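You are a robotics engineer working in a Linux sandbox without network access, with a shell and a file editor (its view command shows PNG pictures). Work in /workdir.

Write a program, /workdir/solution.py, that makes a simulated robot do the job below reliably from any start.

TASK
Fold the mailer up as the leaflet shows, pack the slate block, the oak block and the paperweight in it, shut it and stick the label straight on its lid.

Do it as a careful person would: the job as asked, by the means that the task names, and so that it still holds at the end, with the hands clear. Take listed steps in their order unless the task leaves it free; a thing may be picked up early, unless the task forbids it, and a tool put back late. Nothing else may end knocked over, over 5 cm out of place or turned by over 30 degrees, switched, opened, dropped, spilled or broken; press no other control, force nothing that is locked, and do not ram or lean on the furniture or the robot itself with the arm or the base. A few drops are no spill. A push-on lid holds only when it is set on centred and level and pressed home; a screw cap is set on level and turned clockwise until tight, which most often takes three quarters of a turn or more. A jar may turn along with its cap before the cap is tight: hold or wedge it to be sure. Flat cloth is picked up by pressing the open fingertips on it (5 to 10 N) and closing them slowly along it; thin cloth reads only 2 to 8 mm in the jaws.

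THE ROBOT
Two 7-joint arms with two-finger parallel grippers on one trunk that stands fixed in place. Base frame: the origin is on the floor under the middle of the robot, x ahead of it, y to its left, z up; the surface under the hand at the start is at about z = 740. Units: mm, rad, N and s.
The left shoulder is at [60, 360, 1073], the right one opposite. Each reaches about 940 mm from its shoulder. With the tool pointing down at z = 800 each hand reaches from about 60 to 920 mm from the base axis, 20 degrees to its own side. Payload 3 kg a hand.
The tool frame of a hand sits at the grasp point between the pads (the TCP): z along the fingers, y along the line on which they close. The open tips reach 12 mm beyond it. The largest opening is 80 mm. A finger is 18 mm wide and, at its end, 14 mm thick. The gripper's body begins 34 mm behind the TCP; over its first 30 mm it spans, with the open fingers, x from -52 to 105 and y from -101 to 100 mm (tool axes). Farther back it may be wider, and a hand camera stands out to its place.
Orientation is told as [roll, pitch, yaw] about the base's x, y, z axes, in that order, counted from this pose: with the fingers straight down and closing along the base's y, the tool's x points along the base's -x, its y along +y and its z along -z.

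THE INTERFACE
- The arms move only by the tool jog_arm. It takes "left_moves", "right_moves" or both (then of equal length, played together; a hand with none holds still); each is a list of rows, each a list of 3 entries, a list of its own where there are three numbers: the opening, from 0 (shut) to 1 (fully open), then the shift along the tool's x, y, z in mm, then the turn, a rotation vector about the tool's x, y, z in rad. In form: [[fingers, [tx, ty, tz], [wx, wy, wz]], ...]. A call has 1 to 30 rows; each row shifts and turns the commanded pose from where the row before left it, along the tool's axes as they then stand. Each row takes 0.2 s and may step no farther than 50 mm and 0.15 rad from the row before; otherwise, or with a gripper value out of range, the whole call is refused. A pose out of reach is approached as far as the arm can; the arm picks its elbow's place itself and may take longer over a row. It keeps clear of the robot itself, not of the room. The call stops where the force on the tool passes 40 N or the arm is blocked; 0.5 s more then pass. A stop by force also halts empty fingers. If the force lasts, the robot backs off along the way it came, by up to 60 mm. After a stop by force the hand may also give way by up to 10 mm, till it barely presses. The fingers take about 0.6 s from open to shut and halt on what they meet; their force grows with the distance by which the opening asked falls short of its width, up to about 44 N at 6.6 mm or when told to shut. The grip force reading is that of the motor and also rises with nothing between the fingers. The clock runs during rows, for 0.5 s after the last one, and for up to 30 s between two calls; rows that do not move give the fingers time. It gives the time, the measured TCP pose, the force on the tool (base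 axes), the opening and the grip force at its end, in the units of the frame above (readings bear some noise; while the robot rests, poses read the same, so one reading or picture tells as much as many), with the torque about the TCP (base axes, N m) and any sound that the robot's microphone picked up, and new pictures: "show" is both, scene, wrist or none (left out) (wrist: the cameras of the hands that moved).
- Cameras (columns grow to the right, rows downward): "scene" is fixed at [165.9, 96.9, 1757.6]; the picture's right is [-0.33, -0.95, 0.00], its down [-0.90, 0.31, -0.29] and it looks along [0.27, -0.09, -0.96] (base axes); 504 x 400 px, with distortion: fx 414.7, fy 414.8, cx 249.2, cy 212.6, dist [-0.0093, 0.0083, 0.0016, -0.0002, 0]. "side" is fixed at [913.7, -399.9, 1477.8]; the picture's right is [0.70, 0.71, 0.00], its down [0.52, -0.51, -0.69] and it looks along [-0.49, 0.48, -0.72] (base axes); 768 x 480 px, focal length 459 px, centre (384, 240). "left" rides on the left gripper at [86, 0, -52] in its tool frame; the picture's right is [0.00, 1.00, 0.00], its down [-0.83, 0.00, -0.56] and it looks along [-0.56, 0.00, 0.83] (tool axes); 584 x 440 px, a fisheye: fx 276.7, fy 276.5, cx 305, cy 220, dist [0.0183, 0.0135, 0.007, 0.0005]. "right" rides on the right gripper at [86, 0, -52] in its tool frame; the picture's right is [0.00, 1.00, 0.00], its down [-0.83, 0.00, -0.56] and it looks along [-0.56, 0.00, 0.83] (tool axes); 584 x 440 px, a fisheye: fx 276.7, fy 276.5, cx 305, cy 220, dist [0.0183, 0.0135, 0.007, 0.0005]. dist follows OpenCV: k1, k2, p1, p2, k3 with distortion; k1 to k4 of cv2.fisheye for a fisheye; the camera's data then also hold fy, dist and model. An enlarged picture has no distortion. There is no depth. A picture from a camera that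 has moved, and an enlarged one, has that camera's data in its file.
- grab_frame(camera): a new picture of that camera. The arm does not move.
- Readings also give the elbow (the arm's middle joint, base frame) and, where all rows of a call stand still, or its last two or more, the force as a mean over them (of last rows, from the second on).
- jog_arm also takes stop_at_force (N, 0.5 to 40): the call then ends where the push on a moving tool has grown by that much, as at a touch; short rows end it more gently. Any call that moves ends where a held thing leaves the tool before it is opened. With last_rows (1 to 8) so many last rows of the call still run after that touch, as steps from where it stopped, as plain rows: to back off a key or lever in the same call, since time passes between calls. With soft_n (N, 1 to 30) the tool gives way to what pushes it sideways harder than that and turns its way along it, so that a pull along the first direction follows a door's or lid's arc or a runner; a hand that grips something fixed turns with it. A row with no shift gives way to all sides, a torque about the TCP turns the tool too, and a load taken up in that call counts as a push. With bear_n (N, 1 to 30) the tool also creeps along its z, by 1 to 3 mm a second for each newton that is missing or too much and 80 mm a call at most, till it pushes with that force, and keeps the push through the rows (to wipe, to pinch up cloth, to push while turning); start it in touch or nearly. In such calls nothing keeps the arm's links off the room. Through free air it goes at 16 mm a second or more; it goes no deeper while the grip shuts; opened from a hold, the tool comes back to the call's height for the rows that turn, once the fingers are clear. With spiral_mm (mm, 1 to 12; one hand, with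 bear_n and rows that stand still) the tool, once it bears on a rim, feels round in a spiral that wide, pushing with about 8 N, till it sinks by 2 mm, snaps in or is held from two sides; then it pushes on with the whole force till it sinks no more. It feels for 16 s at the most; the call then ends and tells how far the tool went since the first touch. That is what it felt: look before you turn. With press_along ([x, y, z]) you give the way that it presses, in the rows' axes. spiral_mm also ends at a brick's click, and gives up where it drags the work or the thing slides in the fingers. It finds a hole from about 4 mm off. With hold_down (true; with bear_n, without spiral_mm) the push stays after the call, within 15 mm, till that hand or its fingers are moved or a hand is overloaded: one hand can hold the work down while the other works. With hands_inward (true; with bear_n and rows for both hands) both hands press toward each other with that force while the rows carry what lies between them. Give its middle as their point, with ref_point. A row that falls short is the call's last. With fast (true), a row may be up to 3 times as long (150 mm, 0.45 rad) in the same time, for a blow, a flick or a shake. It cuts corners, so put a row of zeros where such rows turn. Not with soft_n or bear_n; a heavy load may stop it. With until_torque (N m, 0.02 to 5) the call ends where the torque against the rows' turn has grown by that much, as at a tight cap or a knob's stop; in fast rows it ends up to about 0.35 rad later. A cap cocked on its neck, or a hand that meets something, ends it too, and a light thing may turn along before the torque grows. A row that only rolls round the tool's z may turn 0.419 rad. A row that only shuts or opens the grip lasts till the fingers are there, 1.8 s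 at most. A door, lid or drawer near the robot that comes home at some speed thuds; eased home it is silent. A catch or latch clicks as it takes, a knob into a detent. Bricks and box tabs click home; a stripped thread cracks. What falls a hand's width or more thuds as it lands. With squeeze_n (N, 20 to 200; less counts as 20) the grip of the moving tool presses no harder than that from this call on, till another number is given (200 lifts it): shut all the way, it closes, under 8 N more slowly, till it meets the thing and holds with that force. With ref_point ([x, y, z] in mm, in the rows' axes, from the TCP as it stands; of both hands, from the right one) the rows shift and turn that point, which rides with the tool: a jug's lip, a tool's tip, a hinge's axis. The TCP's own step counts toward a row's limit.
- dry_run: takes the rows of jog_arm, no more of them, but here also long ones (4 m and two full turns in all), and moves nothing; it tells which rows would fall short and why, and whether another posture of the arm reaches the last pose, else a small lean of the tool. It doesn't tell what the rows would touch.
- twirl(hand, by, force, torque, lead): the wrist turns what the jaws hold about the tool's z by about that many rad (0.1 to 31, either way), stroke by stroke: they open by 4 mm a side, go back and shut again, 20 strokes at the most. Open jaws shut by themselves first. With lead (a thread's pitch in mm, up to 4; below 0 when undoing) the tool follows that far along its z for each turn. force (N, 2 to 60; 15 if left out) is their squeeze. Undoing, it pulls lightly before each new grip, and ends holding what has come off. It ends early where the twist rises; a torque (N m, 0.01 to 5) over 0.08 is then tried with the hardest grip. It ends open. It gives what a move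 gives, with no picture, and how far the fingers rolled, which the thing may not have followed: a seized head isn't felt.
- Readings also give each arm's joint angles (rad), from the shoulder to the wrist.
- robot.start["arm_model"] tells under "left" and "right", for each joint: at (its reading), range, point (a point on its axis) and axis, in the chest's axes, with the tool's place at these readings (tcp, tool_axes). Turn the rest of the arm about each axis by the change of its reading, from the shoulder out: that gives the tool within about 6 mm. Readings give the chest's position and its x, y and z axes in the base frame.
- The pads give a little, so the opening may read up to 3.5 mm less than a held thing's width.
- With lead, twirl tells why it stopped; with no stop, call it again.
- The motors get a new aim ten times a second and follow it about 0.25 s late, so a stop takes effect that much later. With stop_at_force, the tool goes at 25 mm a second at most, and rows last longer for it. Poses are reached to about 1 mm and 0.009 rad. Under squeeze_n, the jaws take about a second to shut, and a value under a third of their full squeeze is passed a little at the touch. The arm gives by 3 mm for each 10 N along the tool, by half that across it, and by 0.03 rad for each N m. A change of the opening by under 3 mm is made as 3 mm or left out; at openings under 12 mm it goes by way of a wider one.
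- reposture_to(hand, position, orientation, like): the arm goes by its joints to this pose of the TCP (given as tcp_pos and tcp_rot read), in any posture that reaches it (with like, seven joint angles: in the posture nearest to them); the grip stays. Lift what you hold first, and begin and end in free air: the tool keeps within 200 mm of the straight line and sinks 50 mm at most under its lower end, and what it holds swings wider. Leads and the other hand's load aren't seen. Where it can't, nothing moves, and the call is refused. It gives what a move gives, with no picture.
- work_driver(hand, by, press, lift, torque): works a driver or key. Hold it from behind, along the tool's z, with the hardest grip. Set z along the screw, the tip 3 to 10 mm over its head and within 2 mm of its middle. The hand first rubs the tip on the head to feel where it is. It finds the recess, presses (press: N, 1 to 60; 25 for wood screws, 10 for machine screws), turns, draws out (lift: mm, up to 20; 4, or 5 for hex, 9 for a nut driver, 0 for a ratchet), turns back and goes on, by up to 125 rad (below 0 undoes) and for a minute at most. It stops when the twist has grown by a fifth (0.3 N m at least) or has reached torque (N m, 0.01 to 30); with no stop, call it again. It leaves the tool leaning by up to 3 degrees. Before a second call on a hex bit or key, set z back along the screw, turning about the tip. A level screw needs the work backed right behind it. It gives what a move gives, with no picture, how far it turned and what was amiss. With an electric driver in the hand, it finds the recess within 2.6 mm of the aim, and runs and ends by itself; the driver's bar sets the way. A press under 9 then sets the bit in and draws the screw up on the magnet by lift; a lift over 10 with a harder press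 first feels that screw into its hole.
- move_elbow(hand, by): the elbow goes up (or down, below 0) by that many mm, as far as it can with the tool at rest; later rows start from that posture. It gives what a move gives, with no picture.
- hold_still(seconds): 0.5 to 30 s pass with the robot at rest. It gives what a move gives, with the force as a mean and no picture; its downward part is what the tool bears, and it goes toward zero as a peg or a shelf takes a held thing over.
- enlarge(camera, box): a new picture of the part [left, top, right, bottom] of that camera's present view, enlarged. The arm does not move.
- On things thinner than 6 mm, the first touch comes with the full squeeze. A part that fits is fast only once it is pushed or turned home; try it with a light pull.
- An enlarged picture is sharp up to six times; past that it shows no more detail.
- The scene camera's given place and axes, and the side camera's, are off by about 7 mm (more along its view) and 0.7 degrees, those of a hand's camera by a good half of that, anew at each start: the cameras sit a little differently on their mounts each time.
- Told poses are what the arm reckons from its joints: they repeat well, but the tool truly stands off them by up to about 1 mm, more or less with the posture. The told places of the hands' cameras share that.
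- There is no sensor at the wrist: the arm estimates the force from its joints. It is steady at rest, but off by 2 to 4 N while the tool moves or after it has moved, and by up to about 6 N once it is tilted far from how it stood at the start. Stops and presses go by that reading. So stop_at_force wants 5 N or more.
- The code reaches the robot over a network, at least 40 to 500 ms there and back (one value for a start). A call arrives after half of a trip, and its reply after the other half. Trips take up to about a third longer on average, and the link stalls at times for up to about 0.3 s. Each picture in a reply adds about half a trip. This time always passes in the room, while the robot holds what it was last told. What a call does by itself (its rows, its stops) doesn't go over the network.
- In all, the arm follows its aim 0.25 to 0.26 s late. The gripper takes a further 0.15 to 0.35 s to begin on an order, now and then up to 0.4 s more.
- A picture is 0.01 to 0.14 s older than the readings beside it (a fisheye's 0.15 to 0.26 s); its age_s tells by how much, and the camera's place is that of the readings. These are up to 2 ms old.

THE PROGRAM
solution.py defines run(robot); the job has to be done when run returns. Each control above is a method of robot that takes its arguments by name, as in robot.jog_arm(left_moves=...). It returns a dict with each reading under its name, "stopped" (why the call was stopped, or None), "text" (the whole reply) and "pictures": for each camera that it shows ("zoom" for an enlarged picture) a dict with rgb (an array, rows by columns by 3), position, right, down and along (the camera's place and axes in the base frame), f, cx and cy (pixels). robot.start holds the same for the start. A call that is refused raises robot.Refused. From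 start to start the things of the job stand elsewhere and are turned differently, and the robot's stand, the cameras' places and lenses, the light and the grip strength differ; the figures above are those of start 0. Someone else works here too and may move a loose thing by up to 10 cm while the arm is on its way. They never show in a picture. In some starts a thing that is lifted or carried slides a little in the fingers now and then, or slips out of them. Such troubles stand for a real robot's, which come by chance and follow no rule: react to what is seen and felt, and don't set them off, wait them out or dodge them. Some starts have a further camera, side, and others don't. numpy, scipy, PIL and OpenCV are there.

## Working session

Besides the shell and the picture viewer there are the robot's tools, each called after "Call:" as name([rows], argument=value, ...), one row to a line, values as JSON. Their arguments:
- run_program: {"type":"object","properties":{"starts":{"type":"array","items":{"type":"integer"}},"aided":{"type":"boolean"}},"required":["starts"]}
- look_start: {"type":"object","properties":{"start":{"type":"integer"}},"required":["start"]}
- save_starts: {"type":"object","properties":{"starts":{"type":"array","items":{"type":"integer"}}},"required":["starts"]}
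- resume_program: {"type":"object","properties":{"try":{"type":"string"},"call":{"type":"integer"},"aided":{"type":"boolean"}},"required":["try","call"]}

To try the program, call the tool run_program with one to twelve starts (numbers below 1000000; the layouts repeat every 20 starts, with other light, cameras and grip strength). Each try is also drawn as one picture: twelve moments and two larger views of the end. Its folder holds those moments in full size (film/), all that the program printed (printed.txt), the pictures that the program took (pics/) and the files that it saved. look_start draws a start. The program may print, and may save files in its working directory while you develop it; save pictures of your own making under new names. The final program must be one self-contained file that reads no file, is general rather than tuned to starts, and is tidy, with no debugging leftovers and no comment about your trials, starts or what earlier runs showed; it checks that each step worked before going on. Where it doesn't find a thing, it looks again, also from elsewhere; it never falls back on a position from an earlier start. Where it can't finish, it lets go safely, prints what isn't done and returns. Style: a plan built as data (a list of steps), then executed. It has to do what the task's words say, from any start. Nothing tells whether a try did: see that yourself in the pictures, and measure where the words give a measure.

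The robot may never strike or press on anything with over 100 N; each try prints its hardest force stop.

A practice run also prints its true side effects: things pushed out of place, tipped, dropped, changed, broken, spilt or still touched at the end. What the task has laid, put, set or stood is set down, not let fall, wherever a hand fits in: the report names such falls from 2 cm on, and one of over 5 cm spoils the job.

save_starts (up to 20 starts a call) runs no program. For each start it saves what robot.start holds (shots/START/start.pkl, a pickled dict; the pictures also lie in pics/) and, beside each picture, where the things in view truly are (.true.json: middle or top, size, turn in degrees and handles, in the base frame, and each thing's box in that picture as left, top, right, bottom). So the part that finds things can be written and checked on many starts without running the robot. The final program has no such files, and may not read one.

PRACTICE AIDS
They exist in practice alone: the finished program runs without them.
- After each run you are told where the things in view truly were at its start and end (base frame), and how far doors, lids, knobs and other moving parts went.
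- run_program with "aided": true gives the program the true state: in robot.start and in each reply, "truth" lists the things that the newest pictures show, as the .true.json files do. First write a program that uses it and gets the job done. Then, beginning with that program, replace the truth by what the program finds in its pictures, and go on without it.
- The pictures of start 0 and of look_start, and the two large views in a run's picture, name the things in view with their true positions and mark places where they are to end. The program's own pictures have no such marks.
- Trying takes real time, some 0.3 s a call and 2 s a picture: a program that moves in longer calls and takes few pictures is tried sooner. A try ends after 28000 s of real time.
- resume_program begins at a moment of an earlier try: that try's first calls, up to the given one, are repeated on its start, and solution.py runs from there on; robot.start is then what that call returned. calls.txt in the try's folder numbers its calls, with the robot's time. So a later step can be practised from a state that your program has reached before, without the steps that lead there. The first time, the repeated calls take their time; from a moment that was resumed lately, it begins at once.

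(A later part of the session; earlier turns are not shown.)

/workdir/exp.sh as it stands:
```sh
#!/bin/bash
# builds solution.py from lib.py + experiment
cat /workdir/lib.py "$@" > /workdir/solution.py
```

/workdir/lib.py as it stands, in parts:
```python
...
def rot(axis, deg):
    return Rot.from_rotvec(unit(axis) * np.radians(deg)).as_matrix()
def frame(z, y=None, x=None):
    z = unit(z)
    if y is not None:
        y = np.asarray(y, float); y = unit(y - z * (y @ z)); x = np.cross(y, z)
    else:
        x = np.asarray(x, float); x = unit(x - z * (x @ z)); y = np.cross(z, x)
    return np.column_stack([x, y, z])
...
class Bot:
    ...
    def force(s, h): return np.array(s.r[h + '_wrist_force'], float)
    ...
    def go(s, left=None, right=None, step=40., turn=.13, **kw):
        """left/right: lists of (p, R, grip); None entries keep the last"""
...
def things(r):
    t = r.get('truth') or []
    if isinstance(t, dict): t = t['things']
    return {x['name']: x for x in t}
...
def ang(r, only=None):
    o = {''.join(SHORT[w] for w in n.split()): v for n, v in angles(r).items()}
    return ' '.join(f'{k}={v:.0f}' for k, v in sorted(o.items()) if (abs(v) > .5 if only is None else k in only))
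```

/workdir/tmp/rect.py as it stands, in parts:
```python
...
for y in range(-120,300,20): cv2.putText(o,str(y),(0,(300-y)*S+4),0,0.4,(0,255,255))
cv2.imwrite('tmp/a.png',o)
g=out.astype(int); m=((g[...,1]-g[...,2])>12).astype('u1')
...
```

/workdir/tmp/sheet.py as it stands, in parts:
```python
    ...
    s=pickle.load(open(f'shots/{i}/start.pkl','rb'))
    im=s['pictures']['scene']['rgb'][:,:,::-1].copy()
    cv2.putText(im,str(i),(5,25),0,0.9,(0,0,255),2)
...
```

Call:
resume_program(try="018_start16", call=32, aided=true)

```text
start 16: the program ran to its end; ended at 154 s after 25 calls; force stops 4, the hardest at 50 N; side effects: gift mailer is still touched; gift mailer back is still touched; gift mailer lid is still touched; picture: runs/019_start16/film.png
truly, at the start (base frame, mm): mailer middle [525.0, 28.0, 741.0], turned -2.0 degrees; slate block middle [704.0, -99.0, 748.0], turned -112.0 degrees; mailer inside top [525.0, 32.0, 743.0], turned -2.0 degrees; oak block middle [647.0, -202.0, 748.0], turned -29.0 degrees; paperweight middle [492.0, -184.0, 749.0], turned -17.0 degrees; label middle [697.0, 447.0, 815.0], turned -111.0 degrees; mailer right lid wing middle [638.0, 192.0, 741.0], turned to 0.0 degrees (shut 90.0, open 0.0); mailer front wall middle [522.0, -57.0, 741.0], turned to 0.0 degrees (shut 90.0, open 0.0); mailer tuck flap middle [534.0, 276.0, 741.0], turned to -0.0 degrees (shut 90.0, open 0.0); mailer lid middle [531.0, 196.0, 741.0], turned to -0.0 degrees (shut 90.0, open 0.0); mailer right front ear middle [635.0, -59.0, 741.0], turned to -0.0 degrees (shut 90.0, open 0.0); mailer right back ear middle [641.0, 108.0, 741.0], turned to 0.0 degrees (shut 90.0, open 0.0); mailer back wall middle [528.0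, 113.0, 741.0], turned to -0.0 degrees (shut 90.0, open 0.0); mailer left front ear middle [409.0, -51.0, 741.0], turned to -0.0 degrees (shut 90.0, open 0.0); label feeder middle [735.0, 433.0, 777.0], turned -111.0 degrees; silver polish tin lid middle [605.0, -500.0, 879.0], turned -90.0 degrees
truly, at the end (base frame, mm): mailer middle [527.0, 48.0, 742.0], turned 1.0 degrees; slate block middle [705.0, -100.0, 748.0], turned -112.0 degrees; mailer inside top [527.0, 52.0, 743.0], turned 1.0 degrees; oak block middle [647.0, -202.0, 748.0], turned -29.0 degrees; paperweight middle [492.0, -184.0, 749.0], turned -17.0 degrees; label middle [697.0, 447.0, 815.0], turned -111.0 degrees; mailer back wall middle [526.0, 134.0, 741.0], turned to 0.1 degrees (shut 90.0, open 0.0); mailer front wall middle [528.0, -31.0, 759.0], turned to 31.1 degrees (shut 90.0, open 0.0); mailer right front ear middle [641.0, -30.0, 757.0], turned to -3.4 degrees (shut 90.0, open 0.0); mailer right back ear middle [639.0, 133.0, 742.0], turned to 0.5 degrees (shut 90.0, open 0.0); mailer lid middle [525.0, 217.0, 741.0], turned to 0.0 degrees (shut 90.0, open 0.0); mailer left back ear middle [414.0, 131.0, 742.0], turned to 0.5 degrees (shut 90.0, open 0.0); mailer right outer wall middle [654.0, 50.0, 742.0], turned to 0.2 degrees (shut 90.0, open 0.0); mailer left outer wall middle [400.0, 47.0, 742.0], turned to 0.1 degrees (shut 90.0, open 0.0); mailer left front ear middle [416.0, -33.0, 757.0], turned to -3.4 degrees (shut 90.0, open 0.0); mailer right wall top middle [691.0, 51.0, 742.0], turned to -0.0 degrees (shut 90.0, open 0.0)
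truly, parts that move: mailer right lid wing turns from 90 (shut) to 0 (open) degrees: 0 at the start, 0 to 0.4 on the way, 0.3 at the end; mailer front wall turns from 90 (shut) to 0 (open) degrees: 0 at the start, 0 to 146.3 on the way, 31.1 at the end; mailer tuck flap turns from 90 (shut) to 0 (open) degrees: -0 at the start, -0 to -0 on the way, -0 at the end; mailer lid turns from 90 (shut) to 0 (open) degrees: -0 at the start, -0 to -0 on the way, 0 at the end; mailer right front ear turns from 90 (shut) to 0 (open) degrees: -0 at the start, -32.1 to -0 on the way, -3.4 at the end; mailer right back ear turns from 90 (shut) to 0 (open) degrees: 0 at the start, 0 to 0.6 on the way, 0.5 at the end; mailer back wall turns from 90 (shut) to 0 (open) degrees: -0 at the start, -0 to 1.2 on the way, 0.1 at the end; mailer left front ear turns from 90 (shut) to 0 (open) degrees: -0 at the start, -32.1 to -0 on the way, -3.4 at the end
0.3 -1.4  6.2]
60 76.0 F [ 0.5 -1.1 -0.9] Ft -1.3 F=76 lFe=-1 rFe=-1 [522.0, 39.0, 742.0] 0 err [-0.3  0.6 -0.2]
165 143.9 F [ 11.2  14.7 -29.1] Ft 32.2 F=144 lFe=-11 rFe=-11 [522.0, 39.0, 741.0] 0 err [ 0.3 -2.9 12.9]
60 80.2 F [ 0.3 -0.2  0. ] Ft -0.2 F=80 lFe=-3 rFe=-3 [522.0, 39.0, 742.0] 0 err [-0.7 -0.1  0.2]
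STOP stopped in row 24 (right hand): the force on the tool passed its limit at 42 N (the readings are from after the stop); the commanded pose is now the measured one
170 140.3 F [-2.3  0.4 -5.1] Ft 4.2 F=140 lFe=-10 rFe=-10 [522.0, 43.0, 741.0] 0 err [0. 0. 0.]
STOP stopped in row 4 (right hand): the force on the tool passed its limit at 46 N (the readings are from after the stop); the commanded pose is now the measured one
175 141.9 F [ 1.1  0.3 -7.2] Ft 5.9 F=142 lFe=-13 rFe=-13 [525.0, 45.0, 741.0] 0 err [0. 0. 0.]
STOP stopped in row 4 (right hand): the force on the tool passed its limit at 50 N (the readings are from after the stop); the commanded pose is now the measured one
180 142.9 F [ 1.7  2.7 -8.5] Ft 8.4 F=143 lFe=-17 rFe=-17 [527.0, 48.0, 741.0] 0 err [0. 0. 0.]
STOP stopped in row 4 (right hand): the force on the tool passed its limit at 42 N (the readings are from after the stop); the commanded pose is now the measured one
184 146.3 F [ 0.9  0.2 -3.5] Ft 3.0 F=146 lFe=-32 rFe=-32 [527.0, 49.0, 741.0] 0 err [0. 0. 0.]
120 96.2 F [ 0.6 -0.4 -0.4] Ft -0.3 F=96 lFe=-15 rBe=1 rFe=-15 [527.0, 50.0, 742.0] 0 err [-0.1  1.8 -1.7]
60 85.5 F [ 0.6  0.  -0.3] Ft -0.0 F=86 lFe=-15 rBe=1 rFe=-15 [527.0, 50.0, 741.0] 0 err [ 0.1  2.4 -1.5]
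80 55.5 F [ 0.3 -1.1  0.9] Ft -0.4 B=1 F=56 lFe=-14 rBe=1 rFe=-14 [527.0, 49.0, 742.0] 1 err [-0.   1.8 -1.8]
60 39.9 F [ 0.1 -1.3 -1.1] Ft -1.7 B=1 F=40 lFe=-9 rBe=1 rFe=-8 [527.0, 49.0, 743.0] 1 err [-0.3  2.1 -1.5]
110 66.2 F [ 0.7 -1.1  0.4] Ft -0.8 F=66 lFe=-10 rBe=1 rFe=-10 [527.0, 49.0, 741.0] 0 err [ 0.3  2.7 -2.9]
40 28.8 F [-1.2 -0.3 -1.1] Ft -1.1 F=29 lFe=-3 rBe=1 rFe=-3 [527.0, 49.0, 742.0] 0 err [ 0.4  1.4 -1.1]
110 56.5 F [-0.9  0.9 -0.3] Ft 0.6 F=56 lFe=-9 rBe=1 rFe=-9 [528.0, 50.0, 741.0] 0 err [ 0.   2.6 -2.1]
20 13.9 F [ 1.  -0.4 -1.1] Ft -1.2 F=14 lFe=-1 rBe=1 rFe=-1 [527.0, 48.0, 741.0] 0 err [-0.   2.3 -1.5]
110 42.6 F [-1.  -0.1  0.4] Ft 0.2 F=43 lFe=-5 rBe=1 rFe=-5 [527.0, 49.0, 742.0] 0 err [-0.2  2.4 -2.3]
5 2.7 F [-0.2 -1.4 -0.9] Ft -1.0 F=3 [527.0, 48.0, 741.0] 0 err [ 0.4  2.  -1.3]
110 31.0 F [-0.4 -0.2  0.1] Ft -0.0 F=31 lFe=-3 rFe=-3 [527.0, 48.0, 742.0] 0 err [ 0.2  2.3 -2. ]
```

```bash
cd /workdir; head -8 runs/019_start16/printed.txt | cut -c1-250; cat runs/019_start16/calls.txt | tail -26 | tr '\n' ';'
cat > tmp/e12.py <<'E'
def run(robot):
    b = Bot(robot); T = things(robot.start)
    m = T['mailer']; c = np.array(m['centre']); c[2] = 740; Rm = rot([0,0,1], m['yaw']); print(m)
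    W = lambda *p: c + Rm @ np.array(p, float)
    def ramp(a, lean=15, r=55):
        t = np.radians(a); u = np.array([0, -np.cos(t), np.sin(t)]); n = np.array([0, -np.sin(t), -np.cos(t)])
        R = rot([1, 0, 0], lean) @ frame([0, 0, -1], x=[0, -1, 0])
        h = np.array([25, -51.5, 1.5])
        tip = h + r * u + 1.5 * n
        return W(*(tip - R @ [-9, 0, 12])), Rm @ R, 0.
    def log(a):
        T = things(b.r); f = T['mailer front wall']['now']; F = -Rm.T @ b.force('right'); t = np.radians(f)
        print(a, f, 't', b.r['t'], 'Ft', round(F[1] * np.sin(t) + F[2] * np.cos(t), 1), ang(b.r), T['mailer']['centre'], T['mailer']['tilt'])
    last = 60
    for a, w in ((130, 0), (60, 0), (130, 0), (60, 0), (130, 0), (60, 0), (130, 30), (60, 0), (130, 30), (60, 20), (95, 30), (60, 0)):
        b.go(right=[ramp(x) for x in np.linspace(last, a, 2 + abs(a - last) // 10)[1:]], step=12); log(a); last = a
        if w: b.r = robot.hold_still(seconds=w); log('held')
E
./exp.sh tmp/e12.py
```

```text
{'name': 'mailer', 'centre': [528.0, 27.0, 741.0], 'size': [186.0, 103.0, 3.0], 'yaw': -2.0, 'tilt': 0, 'foot_top_z': [740.0, 743.0]}
hold t=100.2 | l p[530.   96.8 758.1] e[ 1.5 -1.4 -1. ] r[0.1 0.  0.4] F[-2.2  2.5 11.5] w79.9 | r p[541.1 -78.3 789.2] e[ 0.3 -0.1 -0.2] r[0. 0. 0.] F[-0.7 -0.1  1.2] w0.0
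130 118.3 F [-0.8  0.3 -2.5] Ft 1.4 F=118 lFe=-1 rFe=-1 [522.0, 39.0, 741.0] 0 err [-0.2  0.   0.5]
145 134.7 F [ 1.4  0.4 -4.5] Ft 3.5 F=135 lFe=-1 rFe=-1 [522.0, 39.0, 741.0] 0 err [-0.1  0.4  1.8]
155 140.4 F [  6.6   7.5 -14. ] Ft 15.6 F=140 lFe=-5 rFe=-5 [522.0, 39.0, 741.0] 0 err [-0.3 -1.4  6.2]
60 76.0 F [ 0.5 -1.1 -0.9] Ft -1.3 F=76 lFe=-1 rFe=-1 [522.0, 39.0, 742.0] 0 err [-0.3  0.6 -0.2]
165 143.9 F [ 11.2  14.7 -29.1] Ft 32.2 F=144 lFe=-11 rFe=-11 [522.0, 39.0, 741.0] 0 err [ 0.3 -2.9 12.9]
60 80.2 F [ 0.3 -0.2  0. ] Ft -0.2 F=80 lFe=-3 rFe=-3 [522.0, 39.0, 742.0] 0 err [-0.7 -0.1  0.2]
32 95.2 s hold_still;33 97.4 s jog_arm;34 98.5 s jog_arm;35 100.2 s jog_arm;36 102.9 s jog_arm;37 103.9 s jog_arm;38 105.0 s jog_arm;39 107.7 s jog_arm;40 112.8 s jog_arm;41 115.7 s jog_arm;42 121.4 s jog_arm;43 122.9 s jog_arm;44 124.4 s jog_arm;45 125.9 s jog_arm;46 128.4 s jog_arm;47 130.5 s jog_arm;48 133.6 s jog_arm;49 135.0 s jog_arm;50 136.3 s jog_arm;51 138.2 s jog_arm;52 140.4 s jog_arm;53 142.7 s jog_arm;54 145.4 s jog_arm;55 148.1 s jog_arm;56 151.0 s jog_arm;57 153.9 s jog_arm;
```

Call:
resume_program(try="018_start16", call=32, aided=true)

```text
start 16: the program ran to its end; ended at 234 s after 16 calls; force stops 0; side effects: gift mailer is still touched; picture: runs/020_start16/film.png
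truly, at the start (base frame, mm): mailer middle [525.0, 28.0, 741.0], turned -2.0 degrees; slate block middle [704.0, -99.0, 748.0], turned -112.0 degrees; mailer inside top [525.0, 32.0, 743.0], turned -2.0 degrees; oak block middle [647.0, -202.0, 748.0], turned -29.0 degrees; paperweight middle [492.0, -184.0, 749.0], turned -17.0 degrees; label middle [697.0, 447.0, 815.0], turned -111.0 degrees; mailer right lid wing middle [638.0, 192.0, 741.0], turned to 0.0 degrees (shut 90.0, open 0.0); mailer front wall middle [522.0, -57.0, 741.0], turned to 0.0 degrees (shut 90.0, open 0.0); mailer tuck flap middle [534.0, 276.0, 741.0], turned to -0.0 degrees (shut 90.0, open 0.0); mailer lid middle [531.0, 196.0, 741.0], turned to -0.0 degrees (shut 90.0, open 0.0); mailer right front ear middle [635.0, -59.0, 741.0], turned to -0.0 degrees (shut 90.0, open 0.0); mailer right back ear middle [641.0, 108.0, 741.0], turned to 0.0 degrees (shut 90.0, open 0.0); mailer back wall middle [528.0, 113.0, 741.0], turned to -0.0 degrees (shut 90.0, open 0.0); mailer left front ear middle [409.0, -51.0, 741.0], turned to -0.0 degrees (shut 90.0, open 0.0); label feeder middle [735.0, 433.0, 777.0], turned -111.0 degrees; silver polish tin lid middle [605.0, -500.0, 879.0], turned -90.0 degrees
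truly, at the end (base frame, mm): mailer middle [528.0, 26.0, 741.0], turned -2.0 degrees; slate block middle [705.0, -100.0, 748.0], turned -112.0 degrees; mailer inside top [528.0, 30.0, 743.0], turned -2.0 degrees; oak block middle [647.0, -202.0, 748.0], turned -29.0 degrees; paperweight middle [492.0, -184.0, 749.0], turned -17.0 degrees; label middle [697.0, 447.0, 815.0], turned -111.0 degrees; mailer front wall middle [526.0, -34.0, 773.0], turned to 74.2 degrees (shut 90.0, open 0.0); mailer back wall middle [531.0, 111.0, 741.0], turned to 0.0 degrees (shut 90.0, open 0.0); mailer right front ear middle [639.0, -38.0, 772.0], turned to -1.1 degrees (shut 90.0, open 0.0); mailer right back ear middle [643.0, 106.0, 742.0], turned to 0.1 degrees (shut 90.0, open 0.0); mailer right outer wall middle [655.0, 22.0, 742.0], turned to 0.1 degrees (shut 90.0, open 0.0); mailer right wall top middle [692.0, 21.0, 742.0], turned to -0.0 degrees (shut 90.0, open 0.0); mailer left front ear middle [414.0, -31.0, 772.0], turned to -1.1 degrees (shut 90.0, open 0.0); mailer lid middle [533.0, 195.0, 742.0], turned to -0.0 degrees (shut 90.0, open 0.0); mailer left back ear middle [418.0, 113.0, 742.0], turned to 0.0 degrees (shut 90.0, open 0.0); mailer right lid wing middle [640.0, 191.0, 742.0], turned to -0.0 degrees (shut 90.0, open 0.0)
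truly, parts that move: mailer right lid wing turns from 90 (shut) to 0 (open) degrees: 0 at the start, 0 to 0 on the way, -0 at the end; mailer front wall turns from 90 (shut) to 0 (open) degrees: 0 at the start, 0 to 130 on the way, 74.2 at the end; mailer tuck flap turns from 90 (shut) to 0 (open) degrees: -0 at the start, -0 to -0 on the way, -0 at the end; mailer lid turns from 90 (shut) to 0 (open) degrees: -0 at the start, -0 to -0 on the way, -0 at the end; mailer right front ear turns from 90 (shut) to 0 (open) degrees: -0 at the start, -1.2 to -0 on the way, -1.1 at the end; mailer right back ear turns from 90 (shut) to 0 (open) degrees: 0 at the start, 0 to 0.1 on the way, 0.1 at the end; mailer back wall turns from 90 (shut) to 0 (open) degrees: -0 at the start, -0 to -0 on the way, 0 at the end; mailer left front ear turns from 90 (shut) to 0 (open) degrees: -0 at the start, -1.2 to -0 on the way, -1.1 at the end
{'name': 'mailer', 'centre': [528.0, 27.0, 741.0], 'size': [186.0, 103.0, 3.0], 'yaw': -2.0, 'tilt': 0, 'foot_top_z': [740.0, 743.0]}
130 129.1 t 97.8 Ft 1.7 F=129 lFe=-1 rFe=-1 [528.0, 27.0, 741.0] 0
60 70.6 t 100.1 Ft -1.3 F=71 lFe=-1 rFe=-1 [528.0, 27.0, 741.0] 0
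130 129.4 t 102.4 Ft 2.7 F=129 lFe=-1 rFe=-1 [528.0, 27.0, 741.0] 0
60 71.2 t 104.7 Ft -1.1 F=71 lFe=-1 rFe=-1 [528.0, 27.0, 741.0] 0
130 130.0 t 106.9 Ft 2.4 F=130 lFe=-1 rFe=-1 [528.0, 27.0, 741.0] 0
60 71.8 t 109.2 Ft -1.2 F=72 lFe=-1 rFe=-1 [528.0, 27.0, 741.0] 0
130 129.5 t 111.5 Ft 2.6 F=130 lFe=-1 rFe=-1 [528.0, 27.0, 741.0] 0
held 130.0 t 142.2 Ft 2.1 F=130 lFe=-1 rFe=-1 [528.0, 26.0, 741.0] 0
60 74.2 t 144.5 Ft -0.6 F=74 lFe=-1 rFe=-1 [528.0, 26.0, 741.0] 0
130 129.4 t 146.7 Ft 2.5 F=129 lFe=-1 rFe=-1 [528.0, 26.0, 741.0] 0
held 129.5 t 177.4 Ft 2.2 F=130 lFe=-1 rFe=-1 [528.0, 26.0, 741.0] 0
60 74.2 t 179.8 Ft -0.5 F=74 lFe=-1 rFe=-1 [528.0, 26.0, 741.0] 0
held 74.2 t 200.5 Ft -0.5 F=74 lFe=-1 rFe=-1 [528.0, 26.0, 741.0] 0
95 95.3 t 201.9 Ft 1.9 F=95 lFe=-1 rFe=-1 [528.0, 26.0, 741.0] 0
held 95.3 t 232.7 Ft 1.9 F=95 lFe=-1 rFe=-1 [528.0, 26.0, 741.0] 0
60 74.2 t 234.1 Ft -1.5 F=74 lFe=-1 rFe=-1 [528.0, 26.0, 741.0] 0
```

```bash
cd /workdir
cat > vis0.py <<'E'
import numpy as np, cv2, pickle, json, glob
def project(c, P):
    """base-frame points -> pixels of picture c, and whether they lie ahead of it"""
    Q = (np.asarray(P, float) - np.asarray(c['position'], float)) @ np.array([c['right'], c['down'], c['along']], float).T
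    z = np.maximum(Q[..., 2], 1e-6); x = Q[..., 0] / z; y = Q[..., 1] / z
    d = c.get('dist'); ok = Q[..., 2] > 1
    if d is not None and len(d):
        r2 = x * x + y * y
        if 'fish' in str(c.get('model')):
            r = np.sqrt(r2) + 1e-12; t = np.arctan(r)
            k = t * (1 + d[0] * t**2 + d[1] * t**4 + d[2] * t**6 + d[3] * t**8) / r
            x, y = x * k, y * k; ok &= t < 1.2
        else:
            k = 1 + d[0] * r2 + d[1] * r2**2 + d[4] * r2**3; ok &= r2 < 1.5
            x, y = x * k + 2 * d[2] * x * y + d[3] * (r2 + 2 * x * x), y * k + d[2] * (r2 + 2 * y * y) + 2 * d[3] * x * y
    return np.stack([c['f'] * x + c['cx'], c.get('fy', c['f']) * y + c['cy']], -1), ok
def top(c, z=740, xr=(150, 1000), yr=(-500, 650), res=2.):
    xs = np.arange(xr[1], xr[0], -res); ys = np.arange(yr[1], yr[0], -res)
    P = np.stack(np.broadcast_arrays(xs[:, None], ys[None, :], np.float64(z)), -1)
    uv, ok = project(c, P); uv[~ok] = -10
    return cv2.remap(c['rgb'], uv[..., 0].astype(np.float32), uv[..., 1].astype(np.float32), cv2.INTER_LINEAR)
def load(s): return pickle.load(open(f'/workdir/shots/{s}/start.pkl', 'rb'))
def loadpic(p):
    c = json.load(open(p[:-4] + '.json')); c['rgb'] = cv2.imread(p)[..., ::-1].copy(); return c
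def truth(s):
    T = {}
    for f in glob.glob(f'/workdir/shots/{s}/pics/*.true.json'):
        for t in json.load(open(f))['things']: T[t['name']] = t
    return T
E
python3 - <<'E'
from vis0 import *
r=load(0); print({k:v for k,v in r['pictures']['left'].items() if k!='rgb'}); print(open('shots/0/pics/000_left.json').read())
O=[]
for s in range(20):
    r=load(s); im=top(r['pictures']['left'],res=3.); im2=top(r['pictures']['right'],res=3.)
    h,w=im.shape[:2]; k=int((650-20)/3); im[:,k:]=im2[:,k:]
    for x in (300,400,800): cv2.line(im,(0,int((1000-x)/3)),(w,int((1000-x)/3)),(255,0,0),1)
    for y in (-300,0,300): cv2.line(im,(int((650-y)/3),0),(int((650-y)/3),h),(0,0,255),1)
    cv2.putText(im,str(s),(3,16),0,.6,(255,255,0),2); O.append(im[...,::-1])
cv2.imwrite('tmp/a.png',np.vstack([np.hstack(O[i:i+5]) for i in range(0,20,5)]))
E
```

```text
{'position': array([ 423.7,  319. , 1057.4]), 'right': array([-0.0022,  1.    ,  0.0014]), 'down': array([0.8268, 0.001 , 0.5624]), 'along': array([ 0.5624,  0.0025, -0.8268]), 'f': 276.7, 'cx': 305.0, 'cy': 220.0, 'fy': 276.5, 'dist': array([0.0183, 0.0135, 0.007 , 0.0005]), 'model': 'fisheye', 'age_s': 0.183}
{"position": [423.7, 319.0, 1057.4], "right": [-0.0022, 1.0, 0.0014], "down": [0.8268, 0.001, 0.5624], "along": [0.5624, 0.0025, -0.8268], "f": 276.7, "cx": 305.0, "cy": 220.0, "fy": 276.5, "dist": [0.0183, 0.0135, 0.007, 0.0005], "model": "fisheye", "age_s": 0.183}
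```

View /workdir/tmp/a.png

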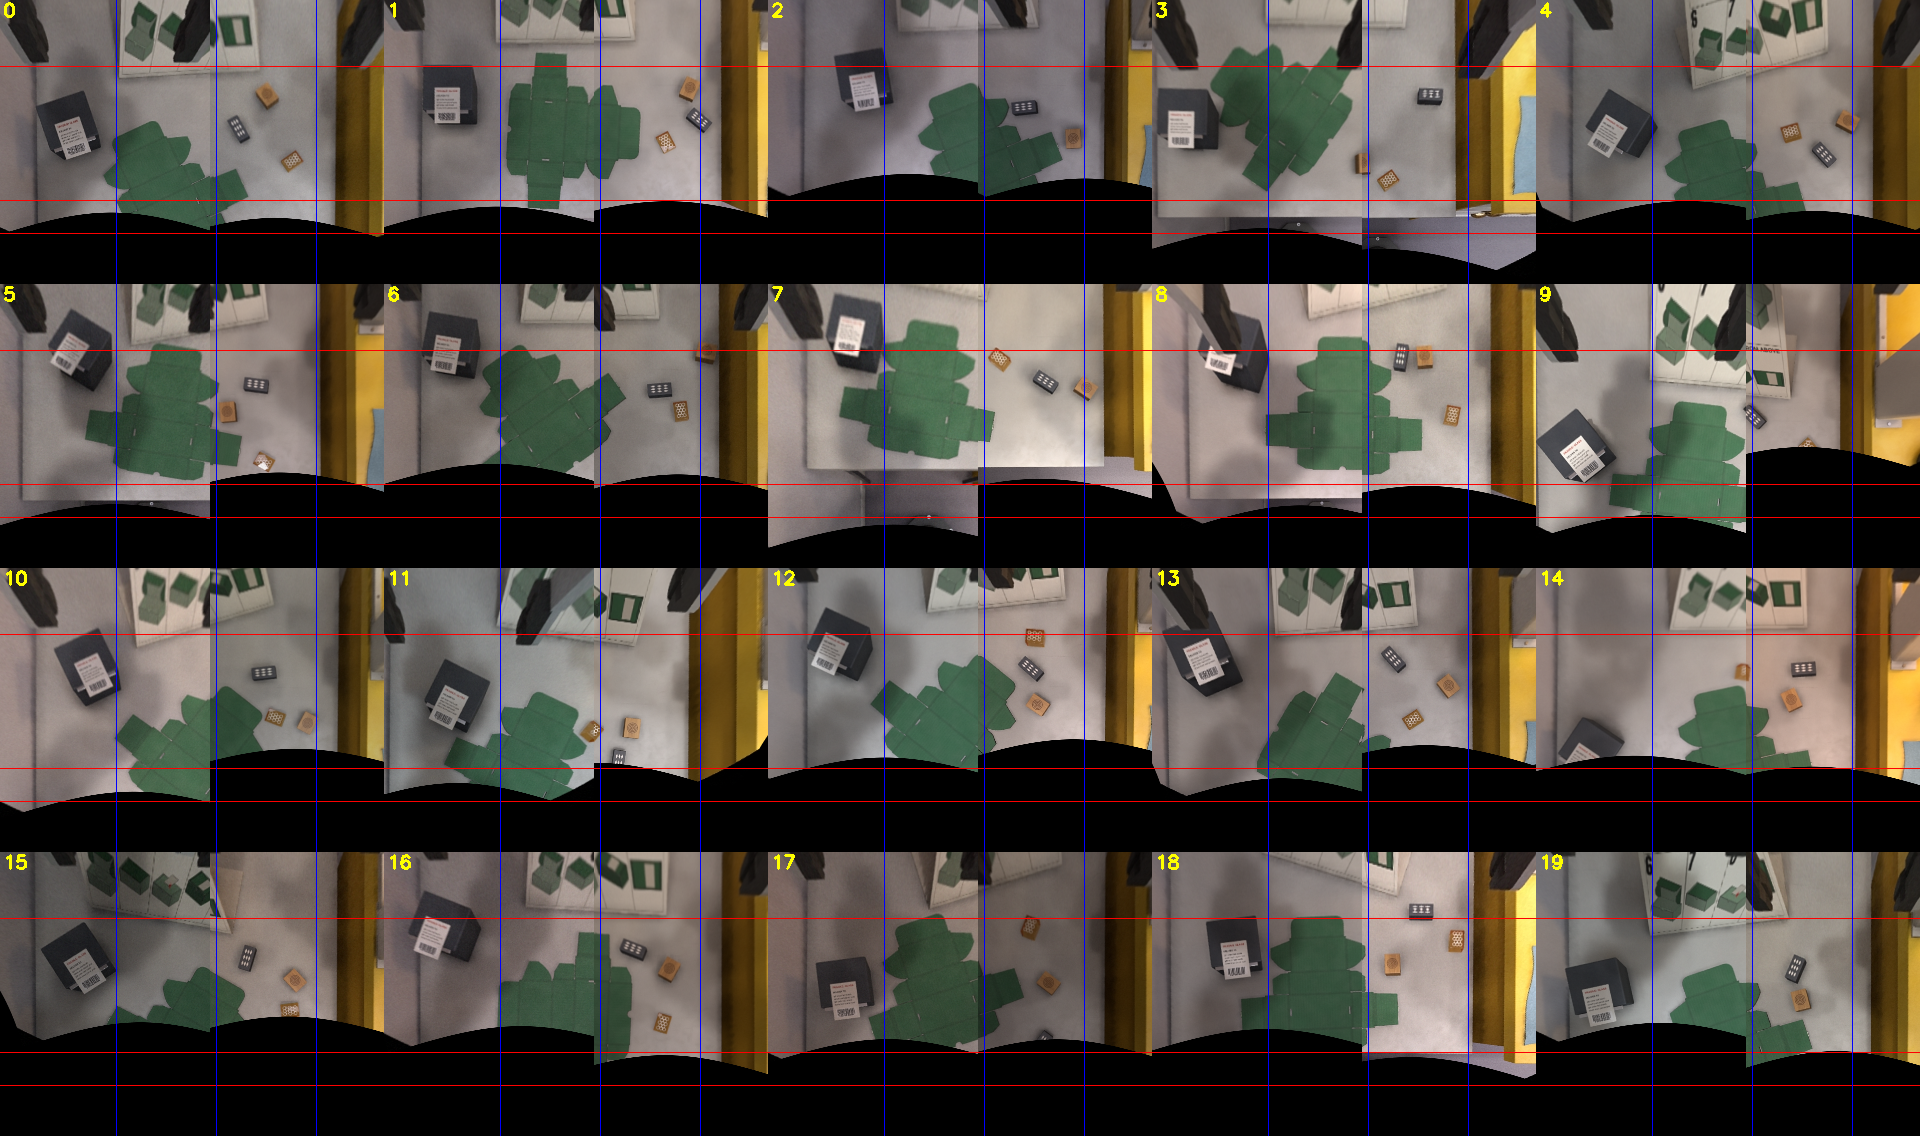

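```bash
cd /workdir; python3 - <<'E'
from vis0 import *
O=[]
for s in range(20):
    r=load(s); im=top(r['pictures']['scene'],res=3.5,xr=(0,1050),yr=(-500,700))
    h,w=im.shape[:2]
    for x in (200,300,400,800): cv2.line(im,(0,int((1050-x)/3.5)),(25,int((1050-x)/3.5)),(255,0,0),1); cv2.line(im,(w//2-10,int((1050-x)/3.5)),(w//2+10,int((1050-x)/3.5)),(255,0,0),1)
    for y in (-300,0,300): cv2.line(im,(int((700-y)/3.5),h-20),(int((700-y)/3.5),h),(0,0,255),1)
    cv2.putText(im,str(s),(3,16),0,.6,(255,255,0),2); O.append(im[...,::-1])
cv2.imwrite('tmp/a.png',np.vstack([np.hstack(O[i:i+5]) for i in range(0,20,5)]))
E
```

```text
(no output)
```

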